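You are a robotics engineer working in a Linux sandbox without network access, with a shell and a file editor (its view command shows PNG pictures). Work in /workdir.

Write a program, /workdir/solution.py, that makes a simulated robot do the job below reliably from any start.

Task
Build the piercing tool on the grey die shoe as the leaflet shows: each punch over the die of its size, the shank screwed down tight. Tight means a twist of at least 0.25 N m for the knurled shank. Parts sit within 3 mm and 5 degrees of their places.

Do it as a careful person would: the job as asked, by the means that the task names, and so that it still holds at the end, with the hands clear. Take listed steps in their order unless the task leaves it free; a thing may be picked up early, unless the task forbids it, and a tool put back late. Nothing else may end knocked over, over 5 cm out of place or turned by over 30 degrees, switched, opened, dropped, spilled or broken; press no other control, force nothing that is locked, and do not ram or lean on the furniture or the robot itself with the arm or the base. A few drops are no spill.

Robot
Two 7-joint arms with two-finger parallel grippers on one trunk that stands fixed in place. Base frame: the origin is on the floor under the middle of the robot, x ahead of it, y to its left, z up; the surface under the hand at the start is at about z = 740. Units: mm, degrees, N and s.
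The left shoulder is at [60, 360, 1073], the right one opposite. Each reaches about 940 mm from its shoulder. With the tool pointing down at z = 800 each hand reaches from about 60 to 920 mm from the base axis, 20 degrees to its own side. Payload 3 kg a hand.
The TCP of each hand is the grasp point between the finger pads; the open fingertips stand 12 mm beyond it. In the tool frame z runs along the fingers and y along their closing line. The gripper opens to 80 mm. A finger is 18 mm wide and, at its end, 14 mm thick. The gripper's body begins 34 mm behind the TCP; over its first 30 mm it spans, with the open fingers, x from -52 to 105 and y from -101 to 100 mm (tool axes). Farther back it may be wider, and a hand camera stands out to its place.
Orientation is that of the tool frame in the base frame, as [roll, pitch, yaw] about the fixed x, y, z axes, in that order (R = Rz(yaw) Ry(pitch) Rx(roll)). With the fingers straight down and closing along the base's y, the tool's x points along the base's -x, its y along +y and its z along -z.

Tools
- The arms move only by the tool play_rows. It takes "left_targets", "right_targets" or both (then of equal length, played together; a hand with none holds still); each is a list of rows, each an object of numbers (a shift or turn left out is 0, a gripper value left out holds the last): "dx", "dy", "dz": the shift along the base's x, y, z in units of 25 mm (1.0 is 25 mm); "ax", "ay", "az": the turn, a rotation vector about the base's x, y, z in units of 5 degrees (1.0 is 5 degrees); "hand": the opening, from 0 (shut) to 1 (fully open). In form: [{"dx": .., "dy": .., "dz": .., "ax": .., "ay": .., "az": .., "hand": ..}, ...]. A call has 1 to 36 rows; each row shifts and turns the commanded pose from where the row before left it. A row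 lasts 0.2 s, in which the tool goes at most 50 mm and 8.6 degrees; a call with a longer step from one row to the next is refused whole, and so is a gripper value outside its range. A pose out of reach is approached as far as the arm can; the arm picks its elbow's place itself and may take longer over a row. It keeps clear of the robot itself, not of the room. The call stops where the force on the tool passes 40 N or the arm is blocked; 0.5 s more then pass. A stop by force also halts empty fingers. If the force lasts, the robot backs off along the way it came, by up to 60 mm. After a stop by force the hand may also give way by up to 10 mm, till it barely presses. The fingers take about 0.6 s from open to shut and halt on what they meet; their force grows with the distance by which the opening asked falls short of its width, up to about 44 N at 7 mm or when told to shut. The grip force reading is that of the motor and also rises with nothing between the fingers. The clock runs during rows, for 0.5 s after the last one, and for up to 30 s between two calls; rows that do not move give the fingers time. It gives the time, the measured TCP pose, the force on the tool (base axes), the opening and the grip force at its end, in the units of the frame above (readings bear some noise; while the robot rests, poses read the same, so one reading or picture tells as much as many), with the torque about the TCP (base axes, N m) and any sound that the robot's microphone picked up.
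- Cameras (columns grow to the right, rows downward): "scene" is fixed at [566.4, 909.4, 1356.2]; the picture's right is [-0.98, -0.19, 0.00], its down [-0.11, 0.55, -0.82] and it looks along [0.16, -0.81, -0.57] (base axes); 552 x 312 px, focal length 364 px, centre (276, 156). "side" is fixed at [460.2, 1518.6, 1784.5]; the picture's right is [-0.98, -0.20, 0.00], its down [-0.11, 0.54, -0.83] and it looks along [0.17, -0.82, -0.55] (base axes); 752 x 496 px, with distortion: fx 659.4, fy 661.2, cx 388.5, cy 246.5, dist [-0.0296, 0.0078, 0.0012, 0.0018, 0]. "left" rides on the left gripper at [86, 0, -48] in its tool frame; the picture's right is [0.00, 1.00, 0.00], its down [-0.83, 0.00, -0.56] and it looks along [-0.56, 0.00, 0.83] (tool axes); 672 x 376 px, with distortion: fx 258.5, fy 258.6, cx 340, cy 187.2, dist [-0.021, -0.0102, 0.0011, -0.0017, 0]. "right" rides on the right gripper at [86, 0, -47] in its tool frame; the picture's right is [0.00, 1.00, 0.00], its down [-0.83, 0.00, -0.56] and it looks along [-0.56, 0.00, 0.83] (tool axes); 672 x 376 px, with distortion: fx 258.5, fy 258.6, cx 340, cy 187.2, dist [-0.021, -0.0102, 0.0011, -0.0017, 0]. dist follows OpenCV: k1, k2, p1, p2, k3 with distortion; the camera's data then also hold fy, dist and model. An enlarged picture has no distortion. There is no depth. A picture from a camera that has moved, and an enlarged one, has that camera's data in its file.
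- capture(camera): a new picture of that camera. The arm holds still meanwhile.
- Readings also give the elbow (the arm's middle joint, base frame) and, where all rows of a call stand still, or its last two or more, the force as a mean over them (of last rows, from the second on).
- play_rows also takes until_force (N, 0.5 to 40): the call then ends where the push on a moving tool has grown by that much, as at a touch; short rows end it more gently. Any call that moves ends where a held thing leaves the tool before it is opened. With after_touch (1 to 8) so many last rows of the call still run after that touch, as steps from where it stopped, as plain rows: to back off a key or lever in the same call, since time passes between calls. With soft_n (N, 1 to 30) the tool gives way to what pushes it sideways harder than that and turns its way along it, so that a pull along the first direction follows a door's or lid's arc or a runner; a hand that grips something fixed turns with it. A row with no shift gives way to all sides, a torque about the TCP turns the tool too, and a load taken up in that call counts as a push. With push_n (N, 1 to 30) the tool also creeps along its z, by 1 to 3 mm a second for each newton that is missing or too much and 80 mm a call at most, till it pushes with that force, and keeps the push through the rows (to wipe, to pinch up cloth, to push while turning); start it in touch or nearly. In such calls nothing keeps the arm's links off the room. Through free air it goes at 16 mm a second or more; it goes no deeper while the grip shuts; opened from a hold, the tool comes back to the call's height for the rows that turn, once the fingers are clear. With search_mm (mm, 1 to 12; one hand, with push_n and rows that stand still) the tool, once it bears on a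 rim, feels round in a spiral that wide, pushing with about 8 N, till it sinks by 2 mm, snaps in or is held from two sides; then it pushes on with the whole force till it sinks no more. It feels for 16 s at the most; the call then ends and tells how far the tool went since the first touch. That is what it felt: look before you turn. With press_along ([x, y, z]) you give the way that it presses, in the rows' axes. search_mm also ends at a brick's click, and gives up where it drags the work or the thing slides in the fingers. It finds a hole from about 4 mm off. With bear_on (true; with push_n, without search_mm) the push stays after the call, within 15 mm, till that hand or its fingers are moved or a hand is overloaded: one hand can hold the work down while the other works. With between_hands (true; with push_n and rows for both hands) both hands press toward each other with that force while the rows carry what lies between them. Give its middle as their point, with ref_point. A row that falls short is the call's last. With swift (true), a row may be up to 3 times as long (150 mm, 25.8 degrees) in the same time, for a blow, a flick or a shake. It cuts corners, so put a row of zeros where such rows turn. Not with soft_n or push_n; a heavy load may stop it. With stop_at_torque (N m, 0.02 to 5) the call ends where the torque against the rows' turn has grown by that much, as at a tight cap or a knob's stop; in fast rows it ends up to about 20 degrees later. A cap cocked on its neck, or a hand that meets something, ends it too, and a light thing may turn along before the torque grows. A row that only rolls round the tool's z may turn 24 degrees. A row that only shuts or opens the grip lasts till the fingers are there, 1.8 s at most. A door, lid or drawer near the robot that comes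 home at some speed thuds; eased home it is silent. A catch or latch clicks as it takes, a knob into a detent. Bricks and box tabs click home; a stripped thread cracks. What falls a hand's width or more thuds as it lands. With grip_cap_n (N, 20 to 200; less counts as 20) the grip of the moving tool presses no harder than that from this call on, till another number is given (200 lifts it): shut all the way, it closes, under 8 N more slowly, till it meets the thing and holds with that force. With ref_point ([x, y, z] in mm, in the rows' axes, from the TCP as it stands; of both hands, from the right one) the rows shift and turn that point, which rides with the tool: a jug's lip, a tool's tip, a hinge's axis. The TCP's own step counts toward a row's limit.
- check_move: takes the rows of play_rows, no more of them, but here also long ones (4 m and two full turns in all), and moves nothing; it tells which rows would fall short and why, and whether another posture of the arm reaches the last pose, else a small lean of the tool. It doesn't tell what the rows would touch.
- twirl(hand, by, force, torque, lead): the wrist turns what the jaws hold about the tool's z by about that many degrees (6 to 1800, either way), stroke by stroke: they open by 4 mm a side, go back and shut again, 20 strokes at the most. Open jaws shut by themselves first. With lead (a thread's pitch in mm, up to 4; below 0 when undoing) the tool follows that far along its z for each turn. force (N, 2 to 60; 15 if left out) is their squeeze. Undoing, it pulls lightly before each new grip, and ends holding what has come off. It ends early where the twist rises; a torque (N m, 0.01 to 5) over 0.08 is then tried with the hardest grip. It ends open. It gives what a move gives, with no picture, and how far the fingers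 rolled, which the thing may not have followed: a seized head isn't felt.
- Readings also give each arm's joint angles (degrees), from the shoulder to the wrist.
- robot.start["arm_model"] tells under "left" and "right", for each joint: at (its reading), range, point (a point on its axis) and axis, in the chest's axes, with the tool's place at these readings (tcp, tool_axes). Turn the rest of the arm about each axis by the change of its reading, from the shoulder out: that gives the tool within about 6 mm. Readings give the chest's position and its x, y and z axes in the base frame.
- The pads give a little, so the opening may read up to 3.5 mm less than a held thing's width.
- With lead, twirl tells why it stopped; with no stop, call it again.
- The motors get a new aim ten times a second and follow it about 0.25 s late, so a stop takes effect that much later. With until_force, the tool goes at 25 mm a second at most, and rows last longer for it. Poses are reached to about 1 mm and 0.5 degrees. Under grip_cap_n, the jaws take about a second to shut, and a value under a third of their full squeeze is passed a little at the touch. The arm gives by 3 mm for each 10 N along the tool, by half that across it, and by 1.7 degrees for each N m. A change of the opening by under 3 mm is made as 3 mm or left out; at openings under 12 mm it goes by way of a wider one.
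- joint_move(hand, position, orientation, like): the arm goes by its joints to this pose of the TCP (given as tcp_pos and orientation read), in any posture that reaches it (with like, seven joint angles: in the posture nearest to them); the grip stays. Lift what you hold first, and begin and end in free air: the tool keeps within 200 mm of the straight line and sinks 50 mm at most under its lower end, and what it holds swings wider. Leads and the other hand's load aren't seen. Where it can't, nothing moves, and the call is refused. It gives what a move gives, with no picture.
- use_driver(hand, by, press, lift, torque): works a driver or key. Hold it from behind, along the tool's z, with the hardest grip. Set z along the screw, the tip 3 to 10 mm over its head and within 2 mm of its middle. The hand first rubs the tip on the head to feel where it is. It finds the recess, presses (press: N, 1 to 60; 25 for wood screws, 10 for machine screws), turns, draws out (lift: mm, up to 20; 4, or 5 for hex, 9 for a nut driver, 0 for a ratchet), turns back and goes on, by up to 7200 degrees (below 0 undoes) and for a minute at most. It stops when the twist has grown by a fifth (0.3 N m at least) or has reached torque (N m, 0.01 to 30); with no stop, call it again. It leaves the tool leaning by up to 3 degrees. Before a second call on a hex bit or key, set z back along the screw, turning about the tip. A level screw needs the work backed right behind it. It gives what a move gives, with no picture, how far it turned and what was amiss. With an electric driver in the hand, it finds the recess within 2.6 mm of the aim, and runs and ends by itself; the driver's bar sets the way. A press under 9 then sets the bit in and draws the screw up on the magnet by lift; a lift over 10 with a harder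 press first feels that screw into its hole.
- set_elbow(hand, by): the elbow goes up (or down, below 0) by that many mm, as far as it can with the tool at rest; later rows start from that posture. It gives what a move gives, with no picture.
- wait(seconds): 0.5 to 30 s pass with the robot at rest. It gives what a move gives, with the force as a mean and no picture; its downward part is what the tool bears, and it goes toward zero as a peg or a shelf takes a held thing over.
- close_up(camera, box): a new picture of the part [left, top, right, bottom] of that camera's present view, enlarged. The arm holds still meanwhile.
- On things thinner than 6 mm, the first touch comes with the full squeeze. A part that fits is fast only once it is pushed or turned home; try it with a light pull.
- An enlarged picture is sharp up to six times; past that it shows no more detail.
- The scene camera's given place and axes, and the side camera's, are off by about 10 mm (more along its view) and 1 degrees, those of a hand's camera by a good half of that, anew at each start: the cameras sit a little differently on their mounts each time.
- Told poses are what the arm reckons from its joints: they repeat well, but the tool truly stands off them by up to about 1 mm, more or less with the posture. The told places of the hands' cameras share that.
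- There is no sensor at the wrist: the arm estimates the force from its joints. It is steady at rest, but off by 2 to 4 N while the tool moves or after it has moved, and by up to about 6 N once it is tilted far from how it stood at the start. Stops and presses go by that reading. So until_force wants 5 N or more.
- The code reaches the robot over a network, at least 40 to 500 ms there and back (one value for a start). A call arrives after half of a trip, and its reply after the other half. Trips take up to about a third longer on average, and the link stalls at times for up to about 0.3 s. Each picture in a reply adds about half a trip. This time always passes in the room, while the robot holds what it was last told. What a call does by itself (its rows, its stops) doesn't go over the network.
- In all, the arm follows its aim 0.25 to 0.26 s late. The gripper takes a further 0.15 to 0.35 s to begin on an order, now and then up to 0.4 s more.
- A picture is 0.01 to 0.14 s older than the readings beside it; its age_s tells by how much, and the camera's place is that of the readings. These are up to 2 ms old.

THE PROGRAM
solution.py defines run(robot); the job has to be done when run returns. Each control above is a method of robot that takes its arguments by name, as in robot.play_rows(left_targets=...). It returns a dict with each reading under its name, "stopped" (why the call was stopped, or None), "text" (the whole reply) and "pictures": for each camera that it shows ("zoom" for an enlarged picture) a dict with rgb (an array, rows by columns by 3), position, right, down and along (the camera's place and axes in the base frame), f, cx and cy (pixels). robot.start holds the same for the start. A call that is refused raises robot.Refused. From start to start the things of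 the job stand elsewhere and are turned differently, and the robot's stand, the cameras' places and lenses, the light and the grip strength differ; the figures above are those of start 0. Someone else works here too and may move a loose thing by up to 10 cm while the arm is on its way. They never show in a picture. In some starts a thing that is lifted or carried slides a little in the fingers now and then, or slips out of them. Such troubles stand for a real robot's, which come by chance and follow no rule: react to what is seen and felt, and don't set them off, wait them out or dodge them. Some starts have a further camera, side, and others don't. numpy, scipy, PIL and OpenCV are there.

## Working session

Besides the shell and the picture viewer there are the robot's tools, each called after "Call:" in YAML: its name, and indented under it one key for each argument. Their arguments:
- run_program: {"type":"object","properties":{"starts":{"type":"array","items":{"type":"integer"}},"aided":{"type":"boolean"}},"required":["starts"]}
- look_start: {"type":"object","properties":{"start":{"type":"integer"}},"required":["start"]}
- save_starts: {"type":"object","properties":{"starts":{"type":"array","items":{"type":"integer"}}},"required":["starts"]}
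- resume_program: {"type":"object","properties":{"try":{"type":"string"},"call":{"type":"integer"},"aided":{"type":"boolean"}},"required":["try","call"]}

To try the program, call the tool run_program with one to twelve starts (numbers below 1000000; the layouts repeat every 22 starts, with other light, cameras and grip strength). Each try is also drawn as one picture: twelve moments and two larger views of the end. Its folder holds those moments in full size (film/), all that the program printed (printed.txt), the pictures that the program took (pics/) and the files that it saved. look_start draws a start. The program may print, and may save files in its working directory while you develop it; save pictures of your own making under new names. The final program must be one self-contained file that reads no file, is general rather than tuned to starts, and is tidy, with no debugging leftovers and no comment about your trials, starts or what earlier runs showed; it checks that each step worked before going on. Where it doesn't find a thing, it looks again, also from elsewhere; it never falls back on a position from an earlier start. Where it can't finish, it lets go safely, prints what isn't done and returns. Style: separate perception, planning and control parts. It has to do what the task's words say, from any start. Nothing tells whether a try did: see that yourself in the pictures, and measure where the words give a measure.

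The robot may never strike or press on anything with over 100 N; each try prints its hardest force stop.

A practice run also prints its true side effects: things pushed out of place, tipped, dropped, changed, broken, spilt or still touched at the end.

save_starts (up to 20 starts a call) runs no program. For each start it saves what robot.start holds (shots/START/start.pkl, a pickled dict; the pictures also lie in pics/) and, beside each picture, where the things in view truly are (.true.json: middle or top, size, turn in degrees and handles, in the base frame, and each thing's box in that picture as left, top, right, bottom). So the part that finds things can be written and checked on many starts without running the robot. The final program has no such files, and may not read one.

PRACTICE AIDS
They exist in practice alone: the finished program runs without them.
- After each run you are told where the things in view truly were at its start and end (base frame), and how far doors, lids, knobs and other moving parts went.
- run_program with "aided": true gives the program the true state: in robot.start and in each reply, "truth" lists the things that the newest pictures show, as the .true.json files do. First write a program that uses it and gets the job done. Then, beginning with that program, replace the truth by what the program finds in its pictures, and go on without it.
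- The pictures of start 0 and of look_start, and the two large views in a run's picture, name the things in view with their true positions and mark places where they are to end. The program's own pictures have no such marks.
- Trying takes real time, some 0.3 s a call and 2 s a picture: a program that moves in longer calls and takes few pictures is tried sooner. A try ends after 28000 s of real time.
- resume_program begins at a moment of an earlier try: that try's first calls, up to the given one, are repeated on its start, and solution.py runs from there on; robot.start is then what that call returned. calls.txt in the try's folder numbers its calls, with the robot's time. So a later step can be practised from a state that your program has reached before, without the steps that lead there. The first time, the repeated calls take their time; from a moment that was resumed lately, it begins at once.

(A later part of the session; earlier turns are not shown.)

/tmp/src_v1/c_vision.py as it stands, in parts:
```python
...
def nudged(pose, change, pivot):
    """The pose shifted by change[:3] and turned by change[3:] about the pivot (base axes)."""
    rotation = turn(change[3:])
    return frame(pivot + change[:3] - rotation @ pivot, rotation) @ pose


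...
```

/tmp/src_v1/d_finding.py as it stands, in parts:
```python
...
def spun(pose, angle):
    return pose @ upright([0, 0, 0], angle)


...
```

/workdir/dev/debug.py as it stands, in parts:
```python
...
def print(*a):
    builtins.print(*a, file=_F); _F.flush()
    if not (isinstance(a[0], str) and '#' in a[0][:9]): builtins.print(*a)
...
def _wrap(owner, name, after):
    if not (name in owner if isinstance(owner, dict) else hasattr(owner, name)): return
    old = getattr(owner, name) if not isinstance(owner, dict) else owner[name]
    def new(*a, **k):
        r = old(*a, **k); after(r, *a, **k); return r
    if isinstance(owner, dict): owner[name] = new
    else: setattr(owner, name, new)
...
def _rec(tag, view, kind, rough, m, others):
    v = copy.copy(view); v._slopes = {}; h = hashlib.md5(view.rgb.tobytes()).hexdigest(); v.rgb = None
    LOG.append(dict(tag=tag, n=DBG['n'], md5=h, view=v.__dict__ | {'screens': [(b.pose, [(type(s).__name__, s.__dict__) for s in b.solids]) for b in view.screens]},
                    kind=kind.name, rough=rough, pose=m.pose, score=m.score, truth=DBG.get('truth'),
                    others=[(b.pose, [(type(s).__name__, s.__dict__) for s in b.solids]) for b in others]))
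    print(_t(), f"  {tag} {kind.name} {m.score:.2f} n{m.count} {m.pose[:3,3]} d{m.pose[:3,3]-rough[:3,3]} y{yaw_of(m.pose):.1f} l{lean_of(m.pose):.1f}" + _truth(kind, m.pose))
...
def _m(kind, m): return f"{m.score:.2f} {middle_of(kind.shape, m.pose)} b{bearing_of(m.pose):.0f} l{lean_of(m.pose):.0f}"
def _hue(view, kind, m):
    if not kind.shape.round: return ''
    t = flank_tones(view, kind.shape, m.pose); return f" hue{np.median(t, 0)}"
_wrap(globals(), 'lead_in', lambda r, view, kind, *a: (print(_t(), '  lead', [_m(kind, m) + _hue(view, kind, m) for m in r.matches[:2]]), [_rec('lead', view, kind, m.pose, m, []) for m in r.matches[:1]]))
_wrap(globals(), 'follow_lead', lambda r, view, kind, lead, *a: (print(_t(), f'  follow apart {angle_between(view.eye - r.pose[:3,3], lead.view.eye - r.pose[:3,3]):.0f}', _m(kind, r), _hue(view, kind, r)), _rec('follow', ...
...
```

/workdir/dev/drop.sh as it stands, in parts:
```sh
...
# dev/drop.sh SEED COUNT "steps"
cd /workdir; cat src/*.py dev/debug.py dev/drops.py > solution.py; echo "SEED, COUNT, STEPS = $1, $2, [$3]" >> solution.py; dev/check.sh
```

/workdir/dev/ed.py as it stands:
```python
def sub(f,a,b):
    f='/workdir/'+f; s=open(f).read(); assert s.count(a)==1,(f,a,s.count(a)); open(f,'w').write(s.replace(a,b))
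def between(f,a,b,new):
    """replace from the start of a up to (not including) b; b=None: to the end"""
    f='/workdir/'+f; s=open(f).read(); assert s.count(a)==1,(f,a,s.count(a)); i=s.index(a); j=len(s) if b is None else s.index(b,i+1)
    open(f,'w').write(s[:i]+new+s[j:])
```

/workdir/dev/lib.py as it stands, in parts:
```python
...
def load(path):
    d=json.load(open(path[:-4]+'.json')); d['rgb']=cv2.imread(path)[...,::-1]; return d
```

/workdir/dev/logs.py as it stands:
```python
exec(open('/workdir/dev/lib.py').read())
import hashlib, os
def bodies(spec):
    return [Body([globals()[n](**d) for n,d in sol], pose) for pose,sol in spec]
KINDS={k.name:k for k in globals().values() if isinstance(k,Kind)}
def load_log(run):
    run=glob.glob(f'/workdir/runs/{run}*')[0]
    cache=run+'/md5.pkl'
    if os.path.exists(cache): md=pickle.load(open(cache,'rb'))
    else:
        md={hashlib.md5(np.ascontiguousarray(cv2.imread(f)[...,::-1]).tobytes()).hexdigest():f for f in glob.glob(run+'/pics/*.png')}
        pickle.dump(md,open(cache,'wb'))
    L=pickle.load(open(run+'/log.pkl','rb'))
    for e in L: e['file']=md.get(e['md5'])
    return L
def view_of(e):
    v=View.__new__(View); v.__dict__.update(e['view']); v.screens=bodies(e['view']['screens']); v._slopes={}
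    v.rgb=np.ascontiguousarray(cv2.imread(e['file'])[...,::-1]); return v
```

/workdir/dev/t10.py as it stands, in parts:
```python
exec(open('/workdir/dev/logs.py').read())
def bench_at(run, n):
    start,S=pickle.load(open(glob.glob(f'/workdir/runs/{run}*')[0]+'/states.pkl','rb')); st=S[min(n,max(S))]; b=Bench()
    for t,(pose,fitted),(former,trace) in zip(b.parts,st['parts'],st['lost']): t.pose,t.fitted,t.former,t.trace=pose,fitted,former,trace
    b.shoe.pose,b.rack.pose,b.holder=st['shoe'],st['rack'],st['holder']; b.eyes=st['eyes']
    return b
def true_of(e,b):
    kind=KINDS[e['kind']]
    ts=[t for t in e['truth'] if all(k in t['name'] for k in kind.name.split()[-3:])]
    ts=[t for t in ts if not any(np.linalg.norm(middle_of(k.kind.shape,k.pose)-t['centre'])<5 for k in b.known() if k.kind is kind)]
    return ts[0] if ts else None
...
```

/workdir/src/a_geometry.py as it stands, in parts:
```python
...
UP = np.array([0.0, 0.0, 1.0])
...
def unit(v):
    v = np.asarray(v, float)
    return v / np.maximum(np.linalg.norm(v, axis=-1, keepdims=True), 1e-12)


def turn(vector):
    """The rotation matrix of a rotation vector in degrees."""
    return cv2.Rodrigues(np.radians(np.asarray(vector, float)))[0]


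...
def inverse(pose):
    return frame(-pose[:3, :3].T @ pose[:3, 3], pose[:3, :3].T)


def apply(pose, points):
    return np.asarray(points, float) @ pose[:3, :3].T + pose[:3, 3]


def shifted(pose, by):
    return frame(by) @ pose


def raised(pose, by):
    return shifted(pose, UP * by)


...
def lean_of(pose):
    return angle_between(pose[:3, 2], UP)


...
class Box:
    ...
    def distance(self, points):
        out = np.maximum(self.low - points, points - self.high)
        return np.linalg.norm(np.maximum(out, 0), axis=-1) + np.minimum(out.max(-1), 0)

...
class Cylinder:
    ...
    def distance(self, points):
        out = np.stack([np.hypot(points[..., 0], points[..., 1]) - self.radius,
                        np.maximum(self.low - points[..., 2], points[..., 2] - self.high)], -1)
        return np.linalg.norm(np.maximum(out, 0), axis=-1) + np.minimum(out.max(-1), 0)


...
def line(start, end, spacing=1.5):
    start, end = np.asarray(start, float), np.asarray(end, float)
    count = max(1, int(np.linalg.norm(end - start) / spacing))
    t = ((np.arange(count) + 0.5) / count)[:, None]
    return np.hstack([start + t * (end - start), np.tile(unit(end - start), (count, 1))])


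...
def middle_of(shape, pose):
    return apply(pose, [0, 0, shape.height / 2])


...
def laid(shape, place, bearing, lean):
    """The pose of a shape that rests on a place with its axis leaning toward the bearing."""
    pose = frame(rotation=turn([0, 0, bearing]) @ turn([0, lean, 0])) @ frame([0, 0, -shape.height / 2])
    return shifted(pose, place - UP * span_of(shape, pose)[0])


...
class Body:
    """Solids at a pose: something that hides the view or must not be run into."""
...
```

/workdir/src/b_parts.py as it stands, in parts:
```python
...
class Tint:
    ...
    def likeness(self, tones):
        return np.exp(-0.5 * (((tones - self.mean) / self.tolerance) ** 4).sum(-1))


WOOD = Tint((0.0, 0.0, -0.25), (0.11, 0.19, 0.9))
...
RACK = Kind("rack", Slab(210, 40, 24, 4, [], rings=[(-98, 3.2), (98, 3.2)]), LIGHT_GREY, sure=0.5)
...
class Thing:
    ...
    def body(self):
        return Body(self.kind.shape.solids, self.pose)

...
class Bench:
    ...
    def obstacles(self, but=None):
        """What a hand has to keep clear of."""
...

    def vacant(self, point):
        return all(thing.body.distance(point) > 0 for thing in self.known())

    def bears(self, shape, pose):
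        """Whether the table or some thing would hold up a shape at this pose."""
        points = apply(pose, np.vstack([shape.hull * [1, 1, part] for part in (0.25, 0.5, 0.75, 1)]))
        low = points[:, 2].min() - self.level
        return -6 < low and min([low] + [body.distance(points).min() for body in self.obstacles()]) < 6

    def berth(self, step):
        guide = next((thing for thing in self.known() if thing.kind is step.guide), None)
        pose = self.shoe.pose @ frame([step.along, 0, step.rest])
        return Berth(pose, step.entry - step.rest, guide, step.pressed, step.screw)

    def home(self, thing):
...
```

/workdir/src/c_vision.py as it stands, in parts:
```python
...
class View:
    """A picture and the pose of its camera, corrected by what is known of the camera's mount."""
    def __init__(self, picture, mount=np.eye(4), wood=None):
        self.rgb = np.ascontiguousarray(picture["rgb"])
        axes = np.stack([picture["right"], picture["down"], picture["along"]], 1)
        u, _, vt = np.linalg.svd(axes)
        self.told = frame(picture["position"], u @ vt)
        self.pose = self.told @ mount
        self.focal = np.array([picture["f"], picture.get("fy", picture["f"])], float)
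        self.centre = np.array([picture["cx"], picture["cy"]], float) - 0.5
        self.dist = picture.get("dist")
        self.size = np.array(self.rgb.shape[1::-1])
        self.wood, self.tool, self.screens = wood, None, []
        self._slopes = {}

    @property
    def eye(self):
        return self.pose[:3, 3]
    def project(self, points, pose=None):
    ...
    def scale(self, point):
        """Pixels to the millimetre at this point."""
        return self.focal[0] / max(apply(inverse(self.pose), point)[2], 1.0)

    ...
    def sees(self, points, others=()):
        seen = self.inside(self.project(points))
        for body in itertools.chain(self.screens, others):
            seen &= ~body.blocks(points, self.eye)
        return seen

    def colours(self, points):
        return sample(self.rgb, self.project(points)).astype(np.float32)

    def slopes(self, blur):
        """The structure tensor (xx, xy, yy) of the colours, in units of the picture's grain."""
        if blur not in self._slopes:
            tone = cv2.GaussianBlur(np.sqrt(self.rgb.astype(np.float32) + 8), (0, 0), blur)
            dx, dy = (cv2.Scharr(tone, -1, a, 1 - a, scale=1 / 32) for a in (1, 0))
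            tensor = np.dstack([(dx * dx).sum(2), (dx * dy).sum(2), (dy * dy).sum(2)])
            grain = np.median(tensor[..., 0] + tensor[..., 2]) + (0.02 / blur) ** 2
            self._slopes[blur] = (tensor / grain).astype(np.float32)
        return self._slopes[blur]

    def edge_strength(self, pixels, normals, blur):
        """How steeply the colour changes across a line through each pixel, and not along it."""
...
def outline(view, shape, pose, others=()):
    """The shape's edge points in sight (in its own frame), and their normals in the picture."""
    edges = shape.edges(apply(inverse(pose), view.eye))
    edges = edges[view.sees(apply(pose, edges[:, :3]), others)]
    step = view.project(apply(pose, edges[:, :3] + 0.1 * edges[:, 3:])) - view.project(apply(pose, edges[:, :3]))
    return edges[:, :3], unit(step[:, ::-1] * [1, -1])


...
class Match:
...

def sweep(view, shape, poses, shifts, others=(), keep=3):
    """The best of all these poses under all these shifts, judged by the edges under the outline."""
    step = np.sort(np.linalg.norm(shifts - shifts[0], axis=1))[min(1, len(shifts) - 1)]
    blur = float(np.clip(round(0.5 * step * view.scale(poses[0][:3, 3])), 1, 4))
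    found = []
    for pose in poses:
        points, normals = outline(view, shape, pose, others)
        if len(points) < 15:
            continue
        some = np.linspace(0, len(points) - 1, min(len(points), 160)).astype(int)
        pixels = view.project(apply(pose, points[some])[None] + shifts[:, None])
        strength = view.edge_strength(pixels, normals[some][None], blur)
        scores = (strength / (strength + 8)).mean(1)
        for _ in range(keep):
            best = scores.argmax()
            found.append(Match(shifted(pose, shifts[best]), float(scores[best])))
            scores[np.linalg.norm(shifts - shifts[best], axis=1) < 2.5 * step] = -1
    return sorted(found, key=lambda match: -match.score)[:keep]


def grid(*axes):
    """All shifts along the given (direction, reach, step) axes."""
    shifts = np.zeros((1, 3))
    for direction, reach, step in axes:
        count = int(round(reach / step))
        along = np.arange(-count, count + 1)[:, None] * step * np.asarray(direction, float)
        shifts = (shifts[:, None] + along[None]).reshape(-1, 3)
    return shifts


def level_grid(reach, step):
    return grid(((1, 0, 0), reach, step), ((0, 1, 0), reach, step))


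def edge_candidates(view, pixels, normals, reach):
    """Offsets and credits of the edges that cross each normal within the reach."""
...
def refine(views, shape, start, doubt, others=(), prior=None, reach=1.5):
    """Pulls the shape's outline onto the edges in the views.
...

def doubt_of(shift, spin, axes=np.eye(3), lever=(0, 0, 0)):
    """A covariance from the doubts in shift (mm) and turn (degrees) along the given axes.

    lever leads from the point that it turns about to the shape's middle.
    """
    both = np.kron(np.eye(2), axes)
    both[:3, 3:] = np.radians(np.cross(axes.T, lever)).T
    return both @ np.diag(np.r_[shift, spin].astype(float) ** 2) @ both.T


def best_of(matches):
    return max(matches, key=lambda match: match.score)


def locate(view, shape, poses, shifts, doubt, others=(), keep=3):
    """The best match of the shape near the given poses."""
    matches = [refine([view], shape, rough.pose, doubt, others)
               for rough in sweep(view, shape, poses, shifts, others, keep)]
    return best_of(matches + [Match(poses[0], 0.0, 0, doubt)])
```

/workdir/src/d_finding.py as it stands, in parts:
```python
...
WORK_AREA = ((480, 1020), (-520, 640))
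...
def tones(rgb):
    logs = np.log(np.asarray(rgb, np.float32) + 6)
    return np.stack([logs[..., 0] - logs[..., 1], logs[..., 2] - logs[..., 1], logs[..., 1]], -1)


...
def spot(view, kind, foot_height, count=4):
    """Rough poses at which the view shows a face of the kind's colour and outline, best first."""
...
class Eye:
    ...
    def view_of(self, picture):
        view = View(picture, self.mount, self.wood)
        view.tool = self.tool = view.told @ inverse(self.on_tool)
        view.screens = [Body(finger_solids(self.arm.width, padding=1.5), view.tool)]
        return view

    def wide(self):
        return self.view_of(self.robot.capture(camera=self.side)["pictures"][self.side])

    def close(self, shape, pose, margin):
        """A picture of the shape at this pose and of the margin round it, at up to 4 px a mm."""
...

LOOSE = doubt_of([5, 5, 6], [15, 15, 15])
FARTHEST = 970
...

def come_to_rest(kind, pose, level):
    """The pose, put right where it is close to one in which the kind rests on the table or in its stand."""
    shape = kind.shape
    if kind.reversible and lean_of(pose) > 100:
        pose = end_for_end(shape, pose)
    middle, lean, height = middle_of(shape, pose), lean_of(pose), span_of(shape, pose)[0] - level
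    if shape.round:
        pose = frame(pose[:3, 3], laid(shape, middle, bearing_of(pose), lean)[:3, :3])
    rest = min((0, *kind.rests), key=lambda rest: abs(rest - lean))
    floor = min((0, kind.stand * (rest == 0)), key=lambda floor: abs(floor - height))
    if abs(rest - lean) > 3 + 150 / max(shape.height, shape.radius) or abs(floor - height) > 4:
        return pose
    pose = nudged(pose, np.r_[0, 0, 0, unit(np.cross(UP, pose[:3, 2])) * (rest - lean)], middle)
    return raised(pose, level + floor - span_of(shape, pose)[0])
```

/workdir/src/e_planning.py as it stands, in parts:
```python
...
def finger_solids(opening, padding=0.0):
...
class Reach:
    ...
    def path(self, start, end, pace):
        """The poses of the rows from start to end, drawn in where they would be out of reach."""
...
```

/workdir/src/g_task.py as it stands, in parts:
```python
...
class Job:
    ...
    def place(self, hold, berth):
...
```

```bash
cd /workdir && sed -n '/#311 PLAN/,/PLAN stripper/p' runs/033_start4/log.txt | cut -c1-170; echo; sed -n '/#214 PLAN/,/not where/p;/#292 PLAN/,/PLAN stripper/p' runs/033_start3/log.txt | cut -c1-170 | grep -v settle
```

```text
 650.2 #311 PLAN guide pillar right cost 58 twist -161 tilt 35 at [783.12 -22.7  756.68] w16 lean 90 
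 658.6 #312   travel l [ 679.9  520.5 1000.5] h14 t0.0 r-0.0 F[ 0.1 -0.8 -0.4] w52.6 [ -3  20 -13 103   5  58  -4]
 666.0 #313   travel r [783.4 -21.4 780.1] h-174 t35.4 r0.0 F[-0.9 -0.2 -0.4] w22.2 [  18   60    6   77  -61   15 -111]
 666.0 #314   fit guide pillar 0.46 n188 [860.15 -14.9  749.21] d[-0.56 -0.24  1.03] y-173.8 l89.9 err[1.41 0.21 1.3 ] tilt90
 671.5 #318   settle r [782.6 -22.9 781.1] h-174 t34.9 r0.1 F[-0.4 -1.  -0.4] w22.2 off [ 0.14  0.35 -0.04]
 674.9 #320   settle r [782.4 -22.9 757.3] h-173 t34.8 r0.1 F[ 0.3 -0.9  0.2] w22.2 off [-0.06  0.35  0.62]
 677.4 #321   grip r [782.4 -22.9 757.2] h-173 t34.8 r0.0 F[ 0.1 -0.7  0.2] w15.2 22.2 M [ 0.09 -0.14  0.  ]
 677.4 #322   fit guide pillar 0.56 n146 [860.55 -14.74 748.92] d[0.53 0.22 0.74] y-174.3 l89.9 err[1.8  0.44 0.98] tilt90
 677.4 #322   took r [782.4 -22.9 757.2] h-173 t34.8 r0.0 F[ 0.1 -0.7  0.2] w15.2 grip 22.2 held [59.28  1.05 52.07]
 688.8 #325   travel r [783.   76.6 856.6] h30 t-54.8 r-0.4 F[-1.3  0.4  0.2] w15.2 [ 32  62   3  78  16 -16 -16]
 688.8 #326   held guide pillar 0.42 n147 [790.2   81.37 778.53] d[0.21 0.09 0.26] y30.0 l0.2 err[-0.67  0.24 -1.47] tilt0
 688.8 #327   guide die shoe 0.47 n278 [789.74 129.24 738.81] d[-1.23 -1.43 -1.37] y-89.9 l0.4
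 693.5 #330   settle r [779.5  72.8 846.8] h30 t-55.2 r-0.5 F[-2.   1.6 -1.4] w15.2 off [ 0.06 -0.01 -0.06]
 695.7 #331   push 6 r [779.6  73.  842.8] h30 t-55.3 r-0.5 F[-1.4  1.5  3.7] w15.2
 695.7 #332   ! ["stopped in row 5 (right hand): the force on the tool changed by as much as was asked; the commanded pose now lies on the row's line, as far along as the
 697.8 #332   lower r [779.8  72.7 842.6] h30 t-55.6 r-0.8 F[-2.3  1.9  0.2] w15.2
 700.0 #333   push 6 r [779.3  72.6 842.7] h30 t-55.3 r-0.7 F[-2.6  0.3  4.9] w15.2
 700.0 #334   ! ["stopped in row 5 (right hand): the force on the tool changed by as much as was asked; the commanded pose now lies on the row's line, as far along as the
 701.9 #334   lower r [779.8  72.4 842.7] h30 t-55.7 r-0.2 F[-0.4  1.4  1.8] w15.2
 704.1 #335   push 12 r [779.9  72.9 842.6] h30 t-55.9 r-0.4 F[-1.5  1.1  9.3] w15.2
 706.3 #336   push 1 r [778.7  72.3 844.3] h30 t-55.5 r-0.3 F[-1.8  0.9 -0.9] w15.2
 711.7 #340   fit guide pillar 0.06 n148 [795.03  77.35 745.97] d[ 4.1  -3.32 -0.22] y-90.0 l0.0 err[   5.06 -102.64   -0.03] tilt0
 720.3 #341   travel r [747.3  54.8 870.2] h-149 t38.0 r0.1 F[-1.3 -0.4  0.5] w80.0 [   8   54   24   84  -60   12 -138]
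 720.3 #342   fit guide pillar 0.62 n153 [789.4   80.72 746.07] d[-1.54  0.05 -0.11] y-90.0 l0.2 err[ -0.51 -99.39   0.07] tilt0
 720.3 #342 PLAN stripper plate left cost 17 twist -117 tilt 0 at [677.1  427.04 757.18] w44 lean 0 

 424.2 #214 PLAN guide pillar right cost 99 twist -160 tilt 0 at [ 763.78 -136.59  753.5 ] w16 lean 90 STOPOVER [ 756.18 -414.43  748.  ] lean 90
 435.3 #215   travel l [ 680.   519.  1001.7] h15 t-0.2 r0.1 F[-0.4 -0.2 -0.3] w79.8 [-10  19  -5 103   2  58  -1]
 441.9 #216   travel r [ 763.  -135.6  777.7] h177 t-0.1 r0.0 F[-1.2  2.5 -1.7] w30.0 [   1   60   24   74  -26   51 -147]
 441.9 #217   fit guide pillar 0.69 n185 [ 686.16 -133.31  748.87] d[ 0.3  -0.16  0.86] y-2.9 l89.9 err[ 0.11 -0.4   0.96] tilt90
 448.7 #220   grip r [ 762.5 -136.3  754. ] h178 t-0.0 r0.0 F[-0.5  3.5 -1.2] w15.6 22.9 M [-0.22 -0.28 -0.03]
 448.7 #221   fit guide pillar 0.50 n74 [ 684.81 -133.22  748.44] d[ 0.2  -0.05  0.44] y176.9 l90.0 err[-1.24 -0.34  0.4 ] tilt90
 448.7 #221   took r [ 762.5 -136.3  754. ] h178 t-0.0 r0.0 F[-0.5  3.5 -1.2] w15.6 grip 22.9 held [-78.82  -0.13   5.46]
 458.9 #223   travel r [ 681.8 -389.8  765.9] h-17 t0.3 r-0.1 F[-1.9  2.5 -0.2] w15.6 [  4  41  -7 109   8  32   9]
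 458.9 #224   held guide pillar 0.53 n85 [ 756.6  -412.85  759.74] d[-0.25  0.22 -0.4 ] y-149.3 l89.8 err[ 1.71  0.91 -0.12] tilt90
 466.6 #229   push 6 r [ 682.1 -389.9  753.7] h-17 t-0.1 r0.1 F[0.  2.3 4.9] w15.6
 468.9 #230   push 1 r [ 681.3 -390.   753.5] h-17 t-0.0 r0.1 F[0.1 1.6 0. ] w15.6
 472.8 #232 PLAN guide pillar right cost 22 twist -165 tilt 44 at [ 681.9  -390.61  756.39] w16 lean 90 
 481.2 #233   travel r [ 680.9 -390.1  780.7] h162 t43.9 r-0.3 F[-0.1  2.3 -0.5] w30.4 [  -6   38    1  111 -143   16  -27]
 481.2 #234   fit guide pillar 0.28 n188 [ 754.77 -415.03  748.06] d[-1.41 -0.6   0.05] y-15.6 l90.0 err[-0.5  -2.52  0.02] tilt90
Trying again to fit the guide pillar: the guide pillar is not where it was.
 610.0 #292 PLAN guide pillar right cost 23 twist -167 tilt 44 at [ 682.86 -394.19  756.39] w16 lean 92 
 615.5 #293   travel r [ 683.2 -393.6  778.7] h164 t44.2 r-0.4 F[-2.6  2.8  1.1] w30.0 [  -7   39    2  110 -146   15  -26]
 615.5 #294   fit guide pillar 0.43 n186 [ 752.96 -413.04  747.18] d[-4.75  2.95  1.  ] y-17.5 l91.6 err[-1.9   0.77 -2.11] tilt90
 622.6 #297   grip r [ 678.1 -389.5  756.5] h163 t44.1 r0.4 F[-0.5  3.3 -0.5] w15.6 22.9 M [-0.47 -0.01 -0.19]
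 622.6 #298   fit guide pillar 0.48 n154 [ 753.07 -412.96  747.27] d[0.14 0.   1.1 ] y-16.9 l91.6 err[-1.93  0.41 -2.03] tilt90
 622.6 #298   took r [ 678.1 -389.5  756.5] h163 t44.1 r0.4 F[-0.5  3.3 -0.5] w15.6 grip 22.9 held [48.92 -0.35 61.99]
 632.9 #300   travel r [779.9  73.1 855.4] h30 t-47.5 r0.5 F[-1.3  2.5  0.2] w15.6 [ 35  59  -1  78  24  -6 -21]
 632.9 #301   held guide pillar 0.50 n154 [789.85  79.83 777.39] d[-0.85  0.08 -0.28] y29.6 l0.5 err[0.21 1.63 2.39] tilt175
 632.9 #302   guide die shoe 0.62 n369 [788.29 129.74 741.27] d[-1.58  0.11  1.27] y-90.0 l0.4
 637.6 #304   push 6 r [780.1  74.9 846.3] h30 t-48.0 r0.3 F[-1.7  1.9  4.1] w15.6
 637.6 #305   ! ['the right tool went since the first touch: [-1.7, -1.3, -1.7]']
 654.6 #305   FEEL r [778.3  73.4 844.5] h29 t-48.0 r-0.0 F[0.6 2.1 6.7] w15.6 None
Aiming again: the guide pillar does not find its way in.
 659.0 #307   travel r [780.   73.4 855.7] h30 t-47.8 r-0.0 F[-0.9  3.  -1.1] w15.6 [ 35  59  -2  79  23  -6 -19]
 659.0 #308   held guide pillar 0.49 n155 [789.85  79.9  779.1 ] d[-0.44  0.05  1.48] y29.4 l0.1 err[-1.05  1.87  3.1 ] tilt174
 659.0 #309   guide die shoe 0.62 n366 [788.   129.97 741.23] d[-1.87  0.33  1.23] y-90.0 l0.3
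 667.6 #314   push 6 r [780.5  74.6 845. ] h30 t-48.1 r-0.3 F[0.5 1.1 4.7] w15.6
 667.6 #315   ! ['the right tool went since the first touch: [0.3, -2.2, -1.4]']
 684.7 #315   FEEL r [780.9  72.6 843.6] h30 t-48.6 r-0.3 F[-1.6  4.7  8. ] w15.6 None
Aiming again: the guide pillar does not find its way in.
 689.0 #317   travel r [779.6  73.2 855.1] h30 t-48.0 r-0.1 F[-1.7  4.8  1.1] w15.6 [ 35  59  -1  79  21  -7 -17]
 689.0 #318   held guide pillar 0.51 n154 [790.34  80.43 780.45] d[0.37 0.67 1.91] y29.7 l0.7 err[-0.05  1.01  3.45] tilt174
 689.0 #319   guide die shoe 0.61 n367 [787.98 129.67 741.33] d[-1.89  0.04  1.33] y-90.0 l0.4
 697.6 #324   push 8 r [780.8  75.3 843.6] h30 t-47.4 r-0.4 F[-2.7  1.9  5.8] w15.6
 697.6 #325   ! ['the right tool went since the first touch: [0.4, 1.5, -1.4]']
 714.7 #325   FEEL r [781.   76.7 842.1] h30 t-47.7 r-0.6 F[-1.3  2.1  7.2] w15.6 None
 722.4 #326   travel r [ 681.7 -390.9  763.1] h163 t44.4 r-1.1 F[-1.1  1.5 -0.8] w15.6 [  -9   40    5  110 -147   18  -25]
 722.4 #327   held guide pillar 0.56 n149 [ 753.82 -413.59  753.9 ] d[-0.25  0.18  1.09] y47.8 l90.7 err[-1.04  0.26  1.33] tilt93
 730.1 #332   push 15 r [ 681.8 -389.5  756.7] h163 t45.9 r-0.1 F[-1.   3.5 11.7] w15.6
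 732.3 #333   push 1 r [ 680.9 -391.1  756.6] h163 t45.6 r0.0 F[-1.4  3.8 -0.3] w15.6
Trying again to fit the guide pillar: the guide pillar does not find its way in.
 736.0 #335 PLAN guide pillar right cost 23 twist -165 tilt 44 at [ 678.56 -389.55  756.39] w16 lean 92 
 739.4 #336   travel r [ 678.7 -389.7  777.9] h163 t44.0 r0.1 F[0.2 5.1 0.5] w30.4 [  -8   38    4  112 -143   17  -29]
 739.4 #337   fit guide pillar 0.50 n188 [ 752.27 -413.68  746.97] d[-0.65 -0.71  0.79] y-17.0 l91.6 err[-1.69  0.78 -2.33] tilt90
 750.1 #343   grip r [ 677.9 -390.7  756.6] h163 t43.9 r0.1 F[-1.4  2.4  1. ] w15.6 23.2 M [-0.07 -0.13 -0.09]
 750.1 #344   fit guide pillar 0.51 n153 [ 751.99 -413.49  747.21] d[-0.28  0.16  1.03] y-16.8 l91.7 err[-2.02  0.83 -2.12] tilt90
 750.1 #344   took r [ 677.9 -390.7  756.6] h163 t43.9 r0.1 F[-1.4  2.4  1. ] w15.6 grip 23.2 held [48.69 -0.64 61.22]
 760.3 #346   travel r [779.3  73.7 855. ] h30 t-47.6 r0.3 F[ 1.1  1.8 -2.1] w15.6 [ 34  59   0  79  19  -6 -16]
 760.3 #347   held guide pillar 0.51 n155 [789.14  79.97 777.09] d[-0.71  0.09 -0.54] y30.2 l0.4 err[1.4  2.13 3.09] tilt177
 760.3 #348   guide die shoe 0.61 n365 [787.81 130.3  741.33] d[-2.06  0.66  1.33] y-90.0 l0.4
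 768.6 #353   push 6 r [780.4  75.2 835.9] h30 t-48.0 r0.5 F[-0.8  1.2  1. ] w15.6
 770.0 #354   lower r [781.   75.  829.3] h30 t-48.2 r0.5 F[1.  1.4 3.6] w15.6
 772.3 #355   push 6 r [781.1  74.9 829.3] h30 t-48.2 r0.5 F[0.8 1.2 5.1] w15.6
 774.5 #356   push 6 r [781.1  74.9 829.2] h30 t-48.2 r0.5 F[0.8 1.4 5. ] w15.6
 776.8 #357   push 12 r [781.   75.4 826.9] h30 t-48.4 r0.4 F[-0.9  1.9  9.9] w15.6
 779.1 #358   push 1 r [781.2  75.7 826.9] h30 t-48.1 r0.5 F[ 0.4  3.  -1.5] w15.6
 784.8 #362   fit guide pillar 0.56 n149 [789.6   80.63 747.  ] d[-0.34  0.99  1.  ] y-89.9 l0.2 err[-0.41  0.76  1.  ] tilt180
 784.8 #362 PLAN stripper plate left cost 16 twist -68 tilt 0 at [610.72 357.18 757.  ] w44 lean 0 
```

```bash
cd /workdir && cp -r src src_v2 && python3 - <<'E'
exec(open('/workdir/dev/ed.py').read())
V='src/c_vision.py'; D='src/d_finding.py'
sub(V,'''        self._slopes = {}

    @property
    def eye''','''        self._slopes, self._heeded = {}, 1.0

    @property
    def eye''')
sub(V,'''    def colours(self, points):''','''    def overlook(self, bodies):
        """Makes the view blind to all edges on and within the outlines of these bodies and the fingers."""
        pixels = np.stack(np.meshgrid(*(np.arange(2, side, 4) for side in self.size)), -1)
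        rays = np.dstack([(pixels - self.centre) / self.focal, np.ones(pixels.shape[:2])])
        ends = apply(self.pose, 700 * rays.reshape(-1, 3))
        free = self.sees(ends, bodies).reshape(pixels.shape[:2]).astype(np.float32)
        self._heeded = cv2.resize(cv2.erode(free, np.ones((3, 3))), tuple(self.size))[..., None]
        self._slopes, self.screens = {}, []
        return self

    def colours(self, points):''')
sub(V,'''(tensor / grain).astype(np.float32)''','''(tensor * self._heeded / grain).astype(np.float32)''')
between(V,'''def sweep(''','''def grid(''','''def outline_scores(view, shape, pose, shifts, step, others):
    """For each shift of the pose, how strong the edges under the shape's outline are."""
    points, normals = outline(view, shape, pose, others)
    if len(points) < 15:
        return np.zeros(len(shifts))
    some = np.linspace(0, len(points) - 1, min(len(points), 160)).astype(int)
    pixels = view.project(apply(pose, points[some])[None] + shifts[:, None])
    blur = float(np.clip(round(0.5 * step * view.scale(middle_of(shape, pose))), 1, 4))
    strength = view.edge_strength(pixels, normals[some][None], blur)
    return (strength / (strength + 8)).mean(1)


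def sweep(views, shape, poses, shifts, others=(), keep=3):
    """The best of all these poses under all these shifts, judged by the edges under the outline."""
    step = np.sort(np.linalg.norm(shifts - shifts[0], axis=1))[1]
    found = []
    for pose in poses:
        scores = np.mean([outline_scores(view, shape, pose, shifts, step, others) for view in views], 0)
        for _ in range(keep):
            best = scores.argmax()
            found.append(Match(shifted(pose, shifts[best]), float(scores[best])))
            scores[np.linalg.norm(shifts - shifts[best], axis=1) < 2.5 * step] = -1
    return sorted(found, key=lambda match: -match.score)[:keep]


''')
sub(V,'''for rough in sweep(view, shape, poses, shifts, others, keep)]''','''for rough in sweep([view], shape, poses, shifts, others, keep)]''')
sub(V,'''def doubt_of(''','''def evidence(view, shape, pose):
    """The length of the shape's outline that shows as edges, as a share of a usual view's outline."""
    edges = shape.edges(apply(inverse(pose), view.eye))
    pixels = view.project(apply(pose, edges[:, :3]))
    steps = view.project(apply(pose, edges[:, :3] + edges[:, 3:])) - pixels
    offsets, credits = edge_candidates(view, pixels, unit(steps[:, ::-1] * [1, -1]), 2.5)
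    found = (credits * np.exp(-0.5 * offsets ** 2)).max(1) @ np.linalg.norm(steps, axis=1)
    return found / view.scale(middle_of(shape, pose)) / (0.8 * len(shape.edges(np.array([200.0, 0, 200]))))


def doubt_of(''')
between(D,'''LOOSE = doubt_of''','''def come_to_rest(''','''RESTING, LOOSE = doubt_of([4, 4, 1], [2, 2, 8]), doubt_of([5, 5, 6], [15, 15, 15])
FAR_SIDE = 850


@dataclass
class Lead:
    """A close picture that may show a lost part, and the likeliest matches in it."""
    view: View
    matches: list

    @property
    def score(self):
        return self.matches[0].score if self.matches else 0.0


def oddities(view, bench, cell=3.0):
    """Places on the table at which the view shows something small that is not yet accounted for.

    On the far side, what hangs on to something large is a corner of the leaflet.
    """
    xs, ys = (np.arange(low, high, cell) for low, high in WORK_AREA)
    cells = np.stack(np.broadcast_arrays(xs[:, None], ys[None], bench.level + 8), -1)
    points = cells.reshape(-1, 3)
    odd = (WOOD.likeness(tones(view.colours(points)) - view.wood) < 0.6) | ~view.sees(points)
    hidden = ~view.sees(points, bench.obstacles())
    odd, hidden = (mask.reshape(cells.shape[:2]).astype(np.uint8) for mask in (odd, hidden))
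    large = cv2.morphologyEx(odd, cv2.MORPH_OPEN, np.ones((27, 27)))
    large[-1] = 1
    small = (odd > large | cv2.dilate(hidden, np.ones((5, 5)))).astype(np.uint8)
    count, labels, boxes, middles = cv2.connectedComponentsWithStats(cv2.dilate(small, np.ones((3, 3))))
    corners = labels[(large > 0) & (cells[..., 0] > FAR_SIDE)]
    return [np.array([xs[0], ys[0], bench.level]) + np.r_[middles[label, ::-1] * cell, 0]
            for label in range(1, count) if label not in corners and small[labels == label].sum() * cell ** 2 > 70]


def ways_to_lie(kind, place):
    """Poses in which a round part may have come to rest on a place, lean by lean."""
    bearings = np.arange(0, 360, 2.5 + 250 / kind.shape.height)
    return [[laid(kind.shape, place, bearing, lean) for bearing in (bearings if lean % 180 else [0])
             if not kind.reversible or bearing < 180] for lean in (0, *kind.rests)]


def ways_to_stick(kind, pose):
    """Poses in which a part may be stuck askew in the mouth of its stand."""
    mouth = apply(pose, [0, 0, RACK.shape.height - kind.stand])
    return [[nudged(raised(pose, lift), np.r_[0, 0, 0, turn(UP * bearing) @ [lean, 0, 0]], mouth)
             for lean in (5, 11, 17, 23) for bearing in range(0, 360, 300 // lean)] for lift in (4, 12)]


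def hiding_places(view, bench, thing):
    """Where a lost part may be: for each place, groups of poses and how far they may be off."""
    kind = thing.kind

    def away(place):
        return min(np.linalg.norm(place[:2] - point[:2]) for point in (thing.trace, thing.former[:3, 3]))

    if kind.shape.round:
        found = [(ways_to_lie(kind, place), 30) for place in sorted(oddities(view, bench), key=away)[:5]]
    else:
        found = [([[spun(rough, spin) for spin in (-5, 0, 5)]], 20) for rough in spot(view, kind, bench.level, 2)]
    if kind.stand and lean_of(thing.former) < 10:
        found.append((ways_to_stick(kind, thing.former), 4))
    return found + [([[thing.former]], 20)]


def judged(views, shape, poses, bench):
    """Matches for those of the poses at which the shape could rest, best first."""
    matches = [Match(pose, np.mean([evidence(view, shape, pose) ** 0.5 for view in views]) ** 2)
               for pose in poses if bench.bears(shape, pose)]
    return sorted(matches, key=lambda match: -match.score)


def lead_in(view, kind, groups, reach, bench):
    """Fits the kind within the reach of each group of poses."""
    shape, views = kind.shape, [view.overlook(bench.obstacles())]
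    poses = [refine(views, shape, rough.pose, RESTING, reach=2.5).pose
             for poses in groups for rough in sweep(views, shape, poses, level_grid(reach, 2), keep=5)]
    return Lead(view, judged(views, shape, poses, bench)[:4])


def leads_to(eye, bench, thing):
    """What may be the lost part, as far as can be told from where the camera stands; best first."""
    kind, view = thing.kind, eye.wide()
    leads = [lead_in(eye.close(kind.shape, groups[0][0], reach + 20), kind, groups, reach, bench)
             for groups, reach in hiding_places(view, bench, thing)
             if view.sees(middle_of(kind.shape, groups[0][0])[None])[0]]
    return sorted(leads, key=lambda lead: -lead.score)


def follow_lead(view, kind, lead, bench):
    """The best match of the kind both in the lead's picture and in a view from another side.

    A part that is propped up lies nearer along the first sight line than it seemed to.
    """
    shape, views, poses = kind.shape, [lead.view, view.overlook(bench.obstacles())], []
    for match in lead.matches:
        middle = middle_of(shape, match.pose)
        ray = unit(lead.view.eye - middle)
        hinge = unit(np.cross(ray, match.pose[:3, 2]))
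        propped = [nudged(match.pose, np.r_[ray * depth, hinge * swing], middle)
                   for depth in range(-8, 33, 4) for swing in range(-35, 36, 7)]
        slides = grid((match.pose[:3, 2], shape.height / 8, 2), (hinge, 2, 2))
        for group, shifts in (([match.pose], level_grid(10, 1)), (propped, slides)):
            for rough in sweep(views, shape, group, shifts, keep=2):
                pose = refine(views, shape, rough.pose, LOOSE, reach=2.5).pose
                ways = [pose] if shape.round else [pose, spun(pose, 180)]
                poses += [refine(views, shape, way, LOOSE).pose for way in ways]
    return best_of(judged(views, shape, poses, bench) + [Match(lead.matches[0].pose, 0.0)])


''')
between('src/b_parts.py','''    def vacant(''','''    def berth(self''','''    def bears(self, shape, pose):
        """Whether a shape at this pose would rest on the table or on some thing, and not in it."""
        points = apply(pose, shape.hull)
        axis = apply(pose, line([0, 0, 0], UP * shape.height)[:, :3])
        girth = min(solid.radius for solid in shape.solids) if shape.round else 0
        gaps = [points[:, 2].min() - self.level]
        gaps += [min(body.distance(points).min(), body.distance(axis).min() - girth) for body in self.obstacles()]
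        inside = any(body.distance(middle_of(shape, pose)) < 0 for body in self.obstacles())
        return gaps[0] > -6 and min(gaps) < 6 and not inside

''')
sub('dev/logs.py','v._slopes={}\n','v._slopes={}; v._heeded=1.0\n')
sub('dev/debug.py',"v._slopes = {}; h =","v._slopes = {}; v._heeded = 1.0; h =")
between('dev/debug.py','def _hue(',"_wrap(globals(), 'lead_in'","def _hue(*a): return ''\n")
E
cat > dev/t11.py <<'E'
import sys,time; args=sys.argv[1:]; __name__='x'
exec(open('/workdir/dev/t10.py').read())
def desc(kind,m,t):
    d=np.linalg.norm(middle_of(kind.shape,m.pose)-t['centre']) if t else 999
    return f"{m.score:.2f} d{d:.0f} l{lean_of(m.pose):.0f}/{t and t['tilt']}"
for run in args:
    leads=[]
    for e in load_log(run):
        if e['tag'] not in('lead','follow') or not KINDS[e['kind']].shape.round: continue
        kind=KINDS[e['kind']]; b=bench_at(run,e['n']-1); t=true_of(e,b); v=view_of(e); t0=time.time()
        th=next(p for p in b.parts if p.kind is kind and p.pose is None)
        if e['tag']=='lead':
            ray=v.pose[:3,:3]@np.r_[(v.size/2-v.centre)/v.focal,1]; place=v.eye+ray*(b.level+kind.shape.height/2-v.eye[2])/ray[2]; place[2]=b.level
            if np.linalg.norm(place[:2]-th.former[:2,3])<9: opts=[([[th.former]],20)]+[(ways_to_stick(kind,th.former),4)]*bool(kind.stand)
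            else: opts=[(ways_to_lie(kind,place),30)]
            if place[0]>935 and not (t and np.linalg.norm(place-t['centre'])<40): continue
            lead=max((lead_in(view_of(e),kind,g,r,b) for g,r in opts),key=lambda l:l.score); leads.append((e['pose'],lead))
            near=t and np.linalg.norm((place-t['centre'])[:2])<45
            if lead.matches and (lead.score>.15 or near): print(run[-2:],e['n'],'lead',kind.name[-8:],'NEAR' if near else '',desc(kind,lead.matches[0],t),f'{time.time()-t0:.0f}s')
        else:
            lead=[l for p,l in leads if np.allclose(p,e['rough'])]
            if lead and lead[-1].score>.15:
                m=follow_lead(v,kind,lead[-1],b); print(run[-2:],e['n'],'   FOLLOW',desc(kind,m,t),f'{time.time()-t0:.0f}s')
E
(python3 dev/t11.py 033_start{0,1,2,3} > /tmp/o1.txt 2>&1 & python3 dev/t11.py 033_start{4,5,6,7} > /tmp/o2.txt 2>&1; wait); paste /tmp/o1.txt /tmp/o2.txt | column -t -s$'\t' | cut -c1-150
```

```text
bash: column: command not found
```

```bash
cd /workdir && pr -m -t -w 130 /tmp/o1.txt /tmp/o2.txt | expand | sed 's/   */  /g'
```

```text
t0 135 lead e button NEAR 0.63 d1 l1/0 0s  t4 182 lead e pillar  0.19 d122 l91/0 1s
t0 139 lead e button NEAR 0.63 d1 l1/0 0s  t4 185 lead e pillar NEAR 0.33 d7 l0/0 1s
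t0 141  FOLLOW 0.72 d1 l0/0 1s  t4 186  FOLLOW 0.16 d115 l91/0 1s
t0 203 lead e pillar NEAR 0.57 d1 l90/90 1s  t4 190 lead e pillar  0.20 d361 l89/0 1s
t0 208  FOLLOW 0.55 d1 l90/90 1s  t4 191 lead e pillar  0.15 d386 l90/0 1s
t0 212 lead e pillar NEAR 0.54 d1 l90/90 1s  t4 192 lead e pillar  0.17 d523 l90/0 1s
t0 215 lead e pillar  0.36 d246 l90/90 1s  t4 193 lead e pillar NEAR 0.37 d10 l0/0 1s
t0 221  FOLLOW 0.55 d1 l90/90 2s  t4 194 lead e pillar  0.36 d469 l90/0 1s
t1 271 lead e spring NEAR 0.87 d0 l2/0 0s  t4 197 lead e pillar NEAR 0.37 d9 l0/0 1s
t1 274 lead e spring  0.15 d102 l90/0 0s  t4 199  FOLLOW 0.10 d17 l21/0 1s
t1 276 lead e spring NEAR 0.87 d0 l2/0 0s  t4 201  FOLLOW 0.11 d489 l4/0 1s
t1 278  FOLLOW 0.73 d0 l1/0 1s  t4 203  FOLLOW 0.12 d402 l90/0 2s
t1 280  FOLLOW 0.77 d0 l1/0 1s  t4 207 lead e pillar  0.17 d128 l2/0 1s
t1 398 lead shank NEAR 0.26 d7 l2/0 2s  t4 210 lead e pillar NEAR 0.33 d6 l0/0 1s
t1 405 lead shank  0.21 d423 l38/0 2s  t4 212  FOLLOW 0.26 d2 l0/0 2s
t1 407 lead shank  0.27 d319 l40/0 2s  t4 239 lead e pillar NEAR 0.36 d1 l89/90 1s
t1 421 lead shank NEAR 0.16 d26 l39/0 2s  t4 241 lead e pillar  0.18 d265 l89/90 1s
t1 422 lead shank NEAR 0.19 d4 l10/0 0s  t4 242 lead e pillar  0.17 d271 l89/90 1s
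t1 424  FOLLOW 0.14 d3 l9/0 2s  t4 245 lead e pillar NEAR 0.32 d3 l91/90 1s
t2 139 lead e button NEAR 0.66 d1 l0/0 0s  t4 248  FOLLOW 0.10 d330 l1/90 1s
t2 143 lead e button NEAR 0.69 d1 l0/0 0s  t4 252 lead e pillar NEAR 0.37 d3 l89/90 1s
t2 145  FOLLOW 0.66 d1 l4/0 1s  t4 253 lead e pillar  0.17 d349 l90/90 1s
t2 147  FOLLOW 0.65 d1 l3/0 1s  t4 254 lead e pillar  0.37 d373 l90/90 1s
t2 216 lead e pillar  0.22 d145 l2/0 1s  t4 256 lead e pillar  0.17 d303 l90/90 1s
t2 219 lead e pillar NEAR 0.25 d7 l0/0 1s  t4 257 lead e pillar  0.29 d59 l90/90 1s
t2 232 lead e pillar  0.16 d99 l90/0 1s  t4 258 lead e pillar  0.16 d121 l90/90 1s
t2 233 lead e pillar  0.34 d332 l90/0 1s  t4 259 lead e pillar NEAR 0.33 d2 l89/90 1s
t2 243 lead e pillar  0.23 d124 l91/0 1s  t4 265 lead e pillar NEAR 0.08 d76 l22/90 0s
t2 244 lead e pillar  0.28 d330 l90/0 1s  t4 267 lead e pillar NEAR 0.34 d2 l89/90 1s
t2 256 lead e pillar  0.21 d554 l90/0 1s  t4 269 lead e pillar  0.21 d235 l89/90 1s
t2 257 lead e pillar  0.24 d134 l91/0 1s  t4 270 lead e pillar  0.23 d10 l90/90 1s
t2 258 lead e pillar  0.34 d344 l90/0 1s  t4 271 lead e pillar  0.19 d106 l90/90 1s
t3 133 lead e button NEAR 0.68 d0 l1/0 0s  t4 272 lead e pillar NEAR 0.29 d3 l87/90 1s
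t3 134 lead e button  0.30 d167 l86/0 0s  t4 283 lead e pillar NEAR 0.56 d2 l89/90 1s
t3 135 lead e button  0.36 d241 l86/0 0s  t4 284 lead e pillar  0.26 d75 l89/90 1s
t3 136 lead e button  0.17 d305 l90/0 0s  t4 285 lead e pillar  0.20 d109 l90/90 1s
t3 137 lead e button  0.47 d333 l90/0 0s  t4 286 lead e pillar  0.28 d61 l91/90 1s
t3 139 lead e button NEAR 0.70 d0 l1/0 0s  t4 288  FOLLOW 0.57 d2 l90/90 1s
t3 141  FOLLOW 0.65 d0 l0/0 1s  t5 106 lead e button  0.46 d368 l87/180 0s
t3 145  FOLLOW 0.64 d0 l1/0 1s  t5 107 lead e button  0.37 d318 l4/180 0s
t3 208 lead e pillar NEAR 0.52 d1 l89/90 1s  t5 108 lead e button NEAR 0.84 d1 l0/180 0s
t3 214  FOLLOW 0.42 d3 l91/90 1s  t5 109 lead e button  0.30 d476 l90/180 0s
t3 238 lead e pillar NEAR 0.35 d1 l91/90 1s  t5 113 lead e button NEAR 0.84 d1 l0/180 0s
t3 239 lead e pillar  0.40 d256 l91/90 1s  t5 115  FOLLOW 0.84 d1 l0/180 1s
t3 240 lead e pillar  0.24 d284 l89/90 1s  t5 321 lead ge punch NEAR 0.57 d1 l87/87 1s
t3 242 lead e pillar NEAR 0.38 d7 l91/90 1s  t5 322 lead ge punch  0.34 d514 l87/87 1s
t3 244  FOLLOW 0.12 d302 l85/90 1s  t5 329 lead ge punch  0.32 d389 l91/87 1s
t3 263 lead e pillar  0.18 d726 l0/90 1s  t5 330 lead ge punch  0.59 d340 l86/87 1s
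t3 264 lead e pillar  0.18 d859 l91/90 1s  t5 331 lead ge punch  0.55 d269 l87/87 1s
t3 265 lead e pillar  0.39 d255 l91/90 1s  t5 334  FOLLOW 0.16 d333 l84/87 1s
t3 266 lead e pillar  0.32 d26 l90/90 1s  t5 338  FOLLOW 0.16 d270 l84/87 1s
t3 269  FOLLOW 0.32 d28 l93/90 1s  t5 345 lead ge punch NEAR 0.42 d9 l88/87 1s
t3 284 lead e pillar  0.27 d575 l90/90 1s  t5 348 lead ge punch  0.17 d215 l3/87 1s
t3 285 lead e pillar  0.30 d646 l90/90 1s  t5 351 lead ge punch  0.15 d234 l1/87 1s
t3 286 lead e pillar NEAR 0.51 d5 l90/90 1s  t5 352 lead ge punch  0.44 d401 l5/87 1s
t3 287 lead e pillar  0.42 d172 l90/90 1s  t5 353 lead ge punch  0.34 d345 l87/87 1s
t3 292  FOLLOW 0.61 d1 l90/90 1s  t5 354 lead ge punch  0.39 d263 l86/87 1s
t3 416 lead e spring NEAR 0.62 d1 l90/90 0s  t5 355 lead ge punch  0.18 d72 l88/87 1s
t3 417 lead e spring  0.34 d135 l98/90 0s  t5 359  FOLLOW 0.10 d214 l4/87 1s
t3 418 lead e spring NEAR 0.14 d23 l4/90 0s  t5 361  FOLLOW 0.13 d212 l16/87 1s
t3 420  FOLLOW 0.49 d1 l90/90 1s  t6 198 lead e pillar  0.29 d119 l89/17 1s
  t6 199 lead e pillar  0.32 d525 l89/17 1s
  t6 202 lead e pillar NEAR 0.14 d30 l2/17 1s
  t6 206  FOLLOW 0.09 d124 l88/17 1s
  t6 211 lead e pillar  0.16 d431 l90/17 1s
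  t6 212 lead e pillar  0.27 d549 l90/17 1s
  t6 213 lead e pillar  0.54 d584 l1/17 1s
  t6 216 lead e pillar NEAR 0.15 d32 l2/17 1s
  t6 220  FOLLOW 0.28 d577 l4/17 1s
  t6 222  FOLLOW 0.08 d436 l90/17 1s
  t6 228 lead e pillar  0.22 d130 l91/17 1s
  t6 229 lead e pillar  0.31 d533 l90/17 1s
  t6 232 lead e pillar NEAR 0.13 d30 l1/17 1s
  t6 234  FOLLOW 0.31 d114 l88/17 1s
  t6 241 lead e pillar  0.42 d321 l91/17 1s
  t6 243 lead e pillar  0.25 d122 l90/17 1s
  t6 246 lead e pillar NEAR 0.12 d16 l0/17 1s
  t6 249  FOLLOW 0.19 d129 l90/17 1s
  t7 247 lead e spring NEAR 0.68 d2 l90/90 0s
  t7 254  FOLLOW 0.46 d1 l90/90 1s
```

```bash
cd /workdir && sed -i 's/th.former\[:2,3\])<9/th.former[:2,3])<16/' dev/t11.py && cat > dev/t12.py <<'E'
import sys,time; args=sys.argv[1:]; __name__='x'
exec(open('/workdir/dev/t10.py').read())
for run in args:
    L=load_log(run); d=glob.glob(f'/workdir/runs/{run}')[0]
    for f in sorted(glob.glob(d+'/pics/*_left.png')+glob.glob(d+'/pics/*_right.png')):
        n=int(os.path.basename(f)[:3]); side=f[:-4].split('_')[-1]
        es=[e for e in L if e['n']==n+1 and e['tag']=='lead']
        if not es or not KINDS[es[0]['kind']].shape.round: continue
        b=bench_at(run,n); mount,wood,on_tool=b.eyes[side]; v=View(load(f),mount,wood); v.tool=v.told@inverse(on_tool); v.screens=[Body(finger_solids(80,1.5),v.tool)]
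        ts=[t for t in (true_of(e,b) for e in L if n<e['n']<n+10 and e['kind']==es[0]['kind']) if t]
        print(run[-2:],n,side[0],v.tool[:2,3].round(),es[0]['kind'][-6:],ts[0]['centre'] if ts else None,[tuple(p[:2].round().astype(int).tolist()) for p in oddities(v,b)])
E
python3 dev/t12.py 033_start{0,2,3,4,5,6,7}; python3 dev/t11.py 033_start6 033_start2 | grep NEAR
```

```text
t3 240 l [679.  80.] pillar [711.0, -400.0, 748.0] [(740, -137), (811, 417)]
t3 241 l [679.  80.] pillar [711.0, -400.0, 748.0] [(740, -137), (811, 416)]
t3 274 r [ 648. -414.] pillar [711.0, -400.0, 748.0] [(549, -164), (715, -400), (761, 43)]
t3 275 r [ 648. -414.] pillar [711.0, -400.0, 748.0] [(549, -157), (714, -400), (763, 42)]
t4 240 l [699. 101.] pillar [813.0, -20.0, 748.0] [(846, 414), (902, -122)]
t4 241 l [699. 101.] pillar [813.0, -20.0, 748.0] [(903, -123)]
t6 226 l [678.  80.] pillar [817.0, -122.0, 800.0] [(827, 436), (896, -203)]
t6 227 l [678.  80.] pillar [817.0, -122.0, 800.0] [(827, 436), (895, -203)]
t6 242 l [569.  80.] pillar [817.0, -122.0, 800.0] [(543, 428), (738, 284), (824, 438), (825, 260), (908, -185)]
t6 243 l [569.  79.] pillar [817.0, -122.0, 800.0] [(543, 372), (543, 426), (738, 316), (824, 439), (825, 259), (904, -182)]
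t6 202 lead e pillar NEAR 0.14 d30 l2/17 1s
t6 216 lead e pillar NEAR 0.46 d2 l18/17 0s
t6 232 lead e pillar NEAR 0.13 d30 l1/17 1s
t6 246 lead e pillar NEAR 0.12 d16 l0/17 1s
t2 139 lead e button NEAR 0.66 d1 l0/0 0s
t2 143 lead e button NEAR 0.69 d1 l0/0 0s
t2 219 lead e pillar NEAR 0.26 d4 l10/0 0s
```

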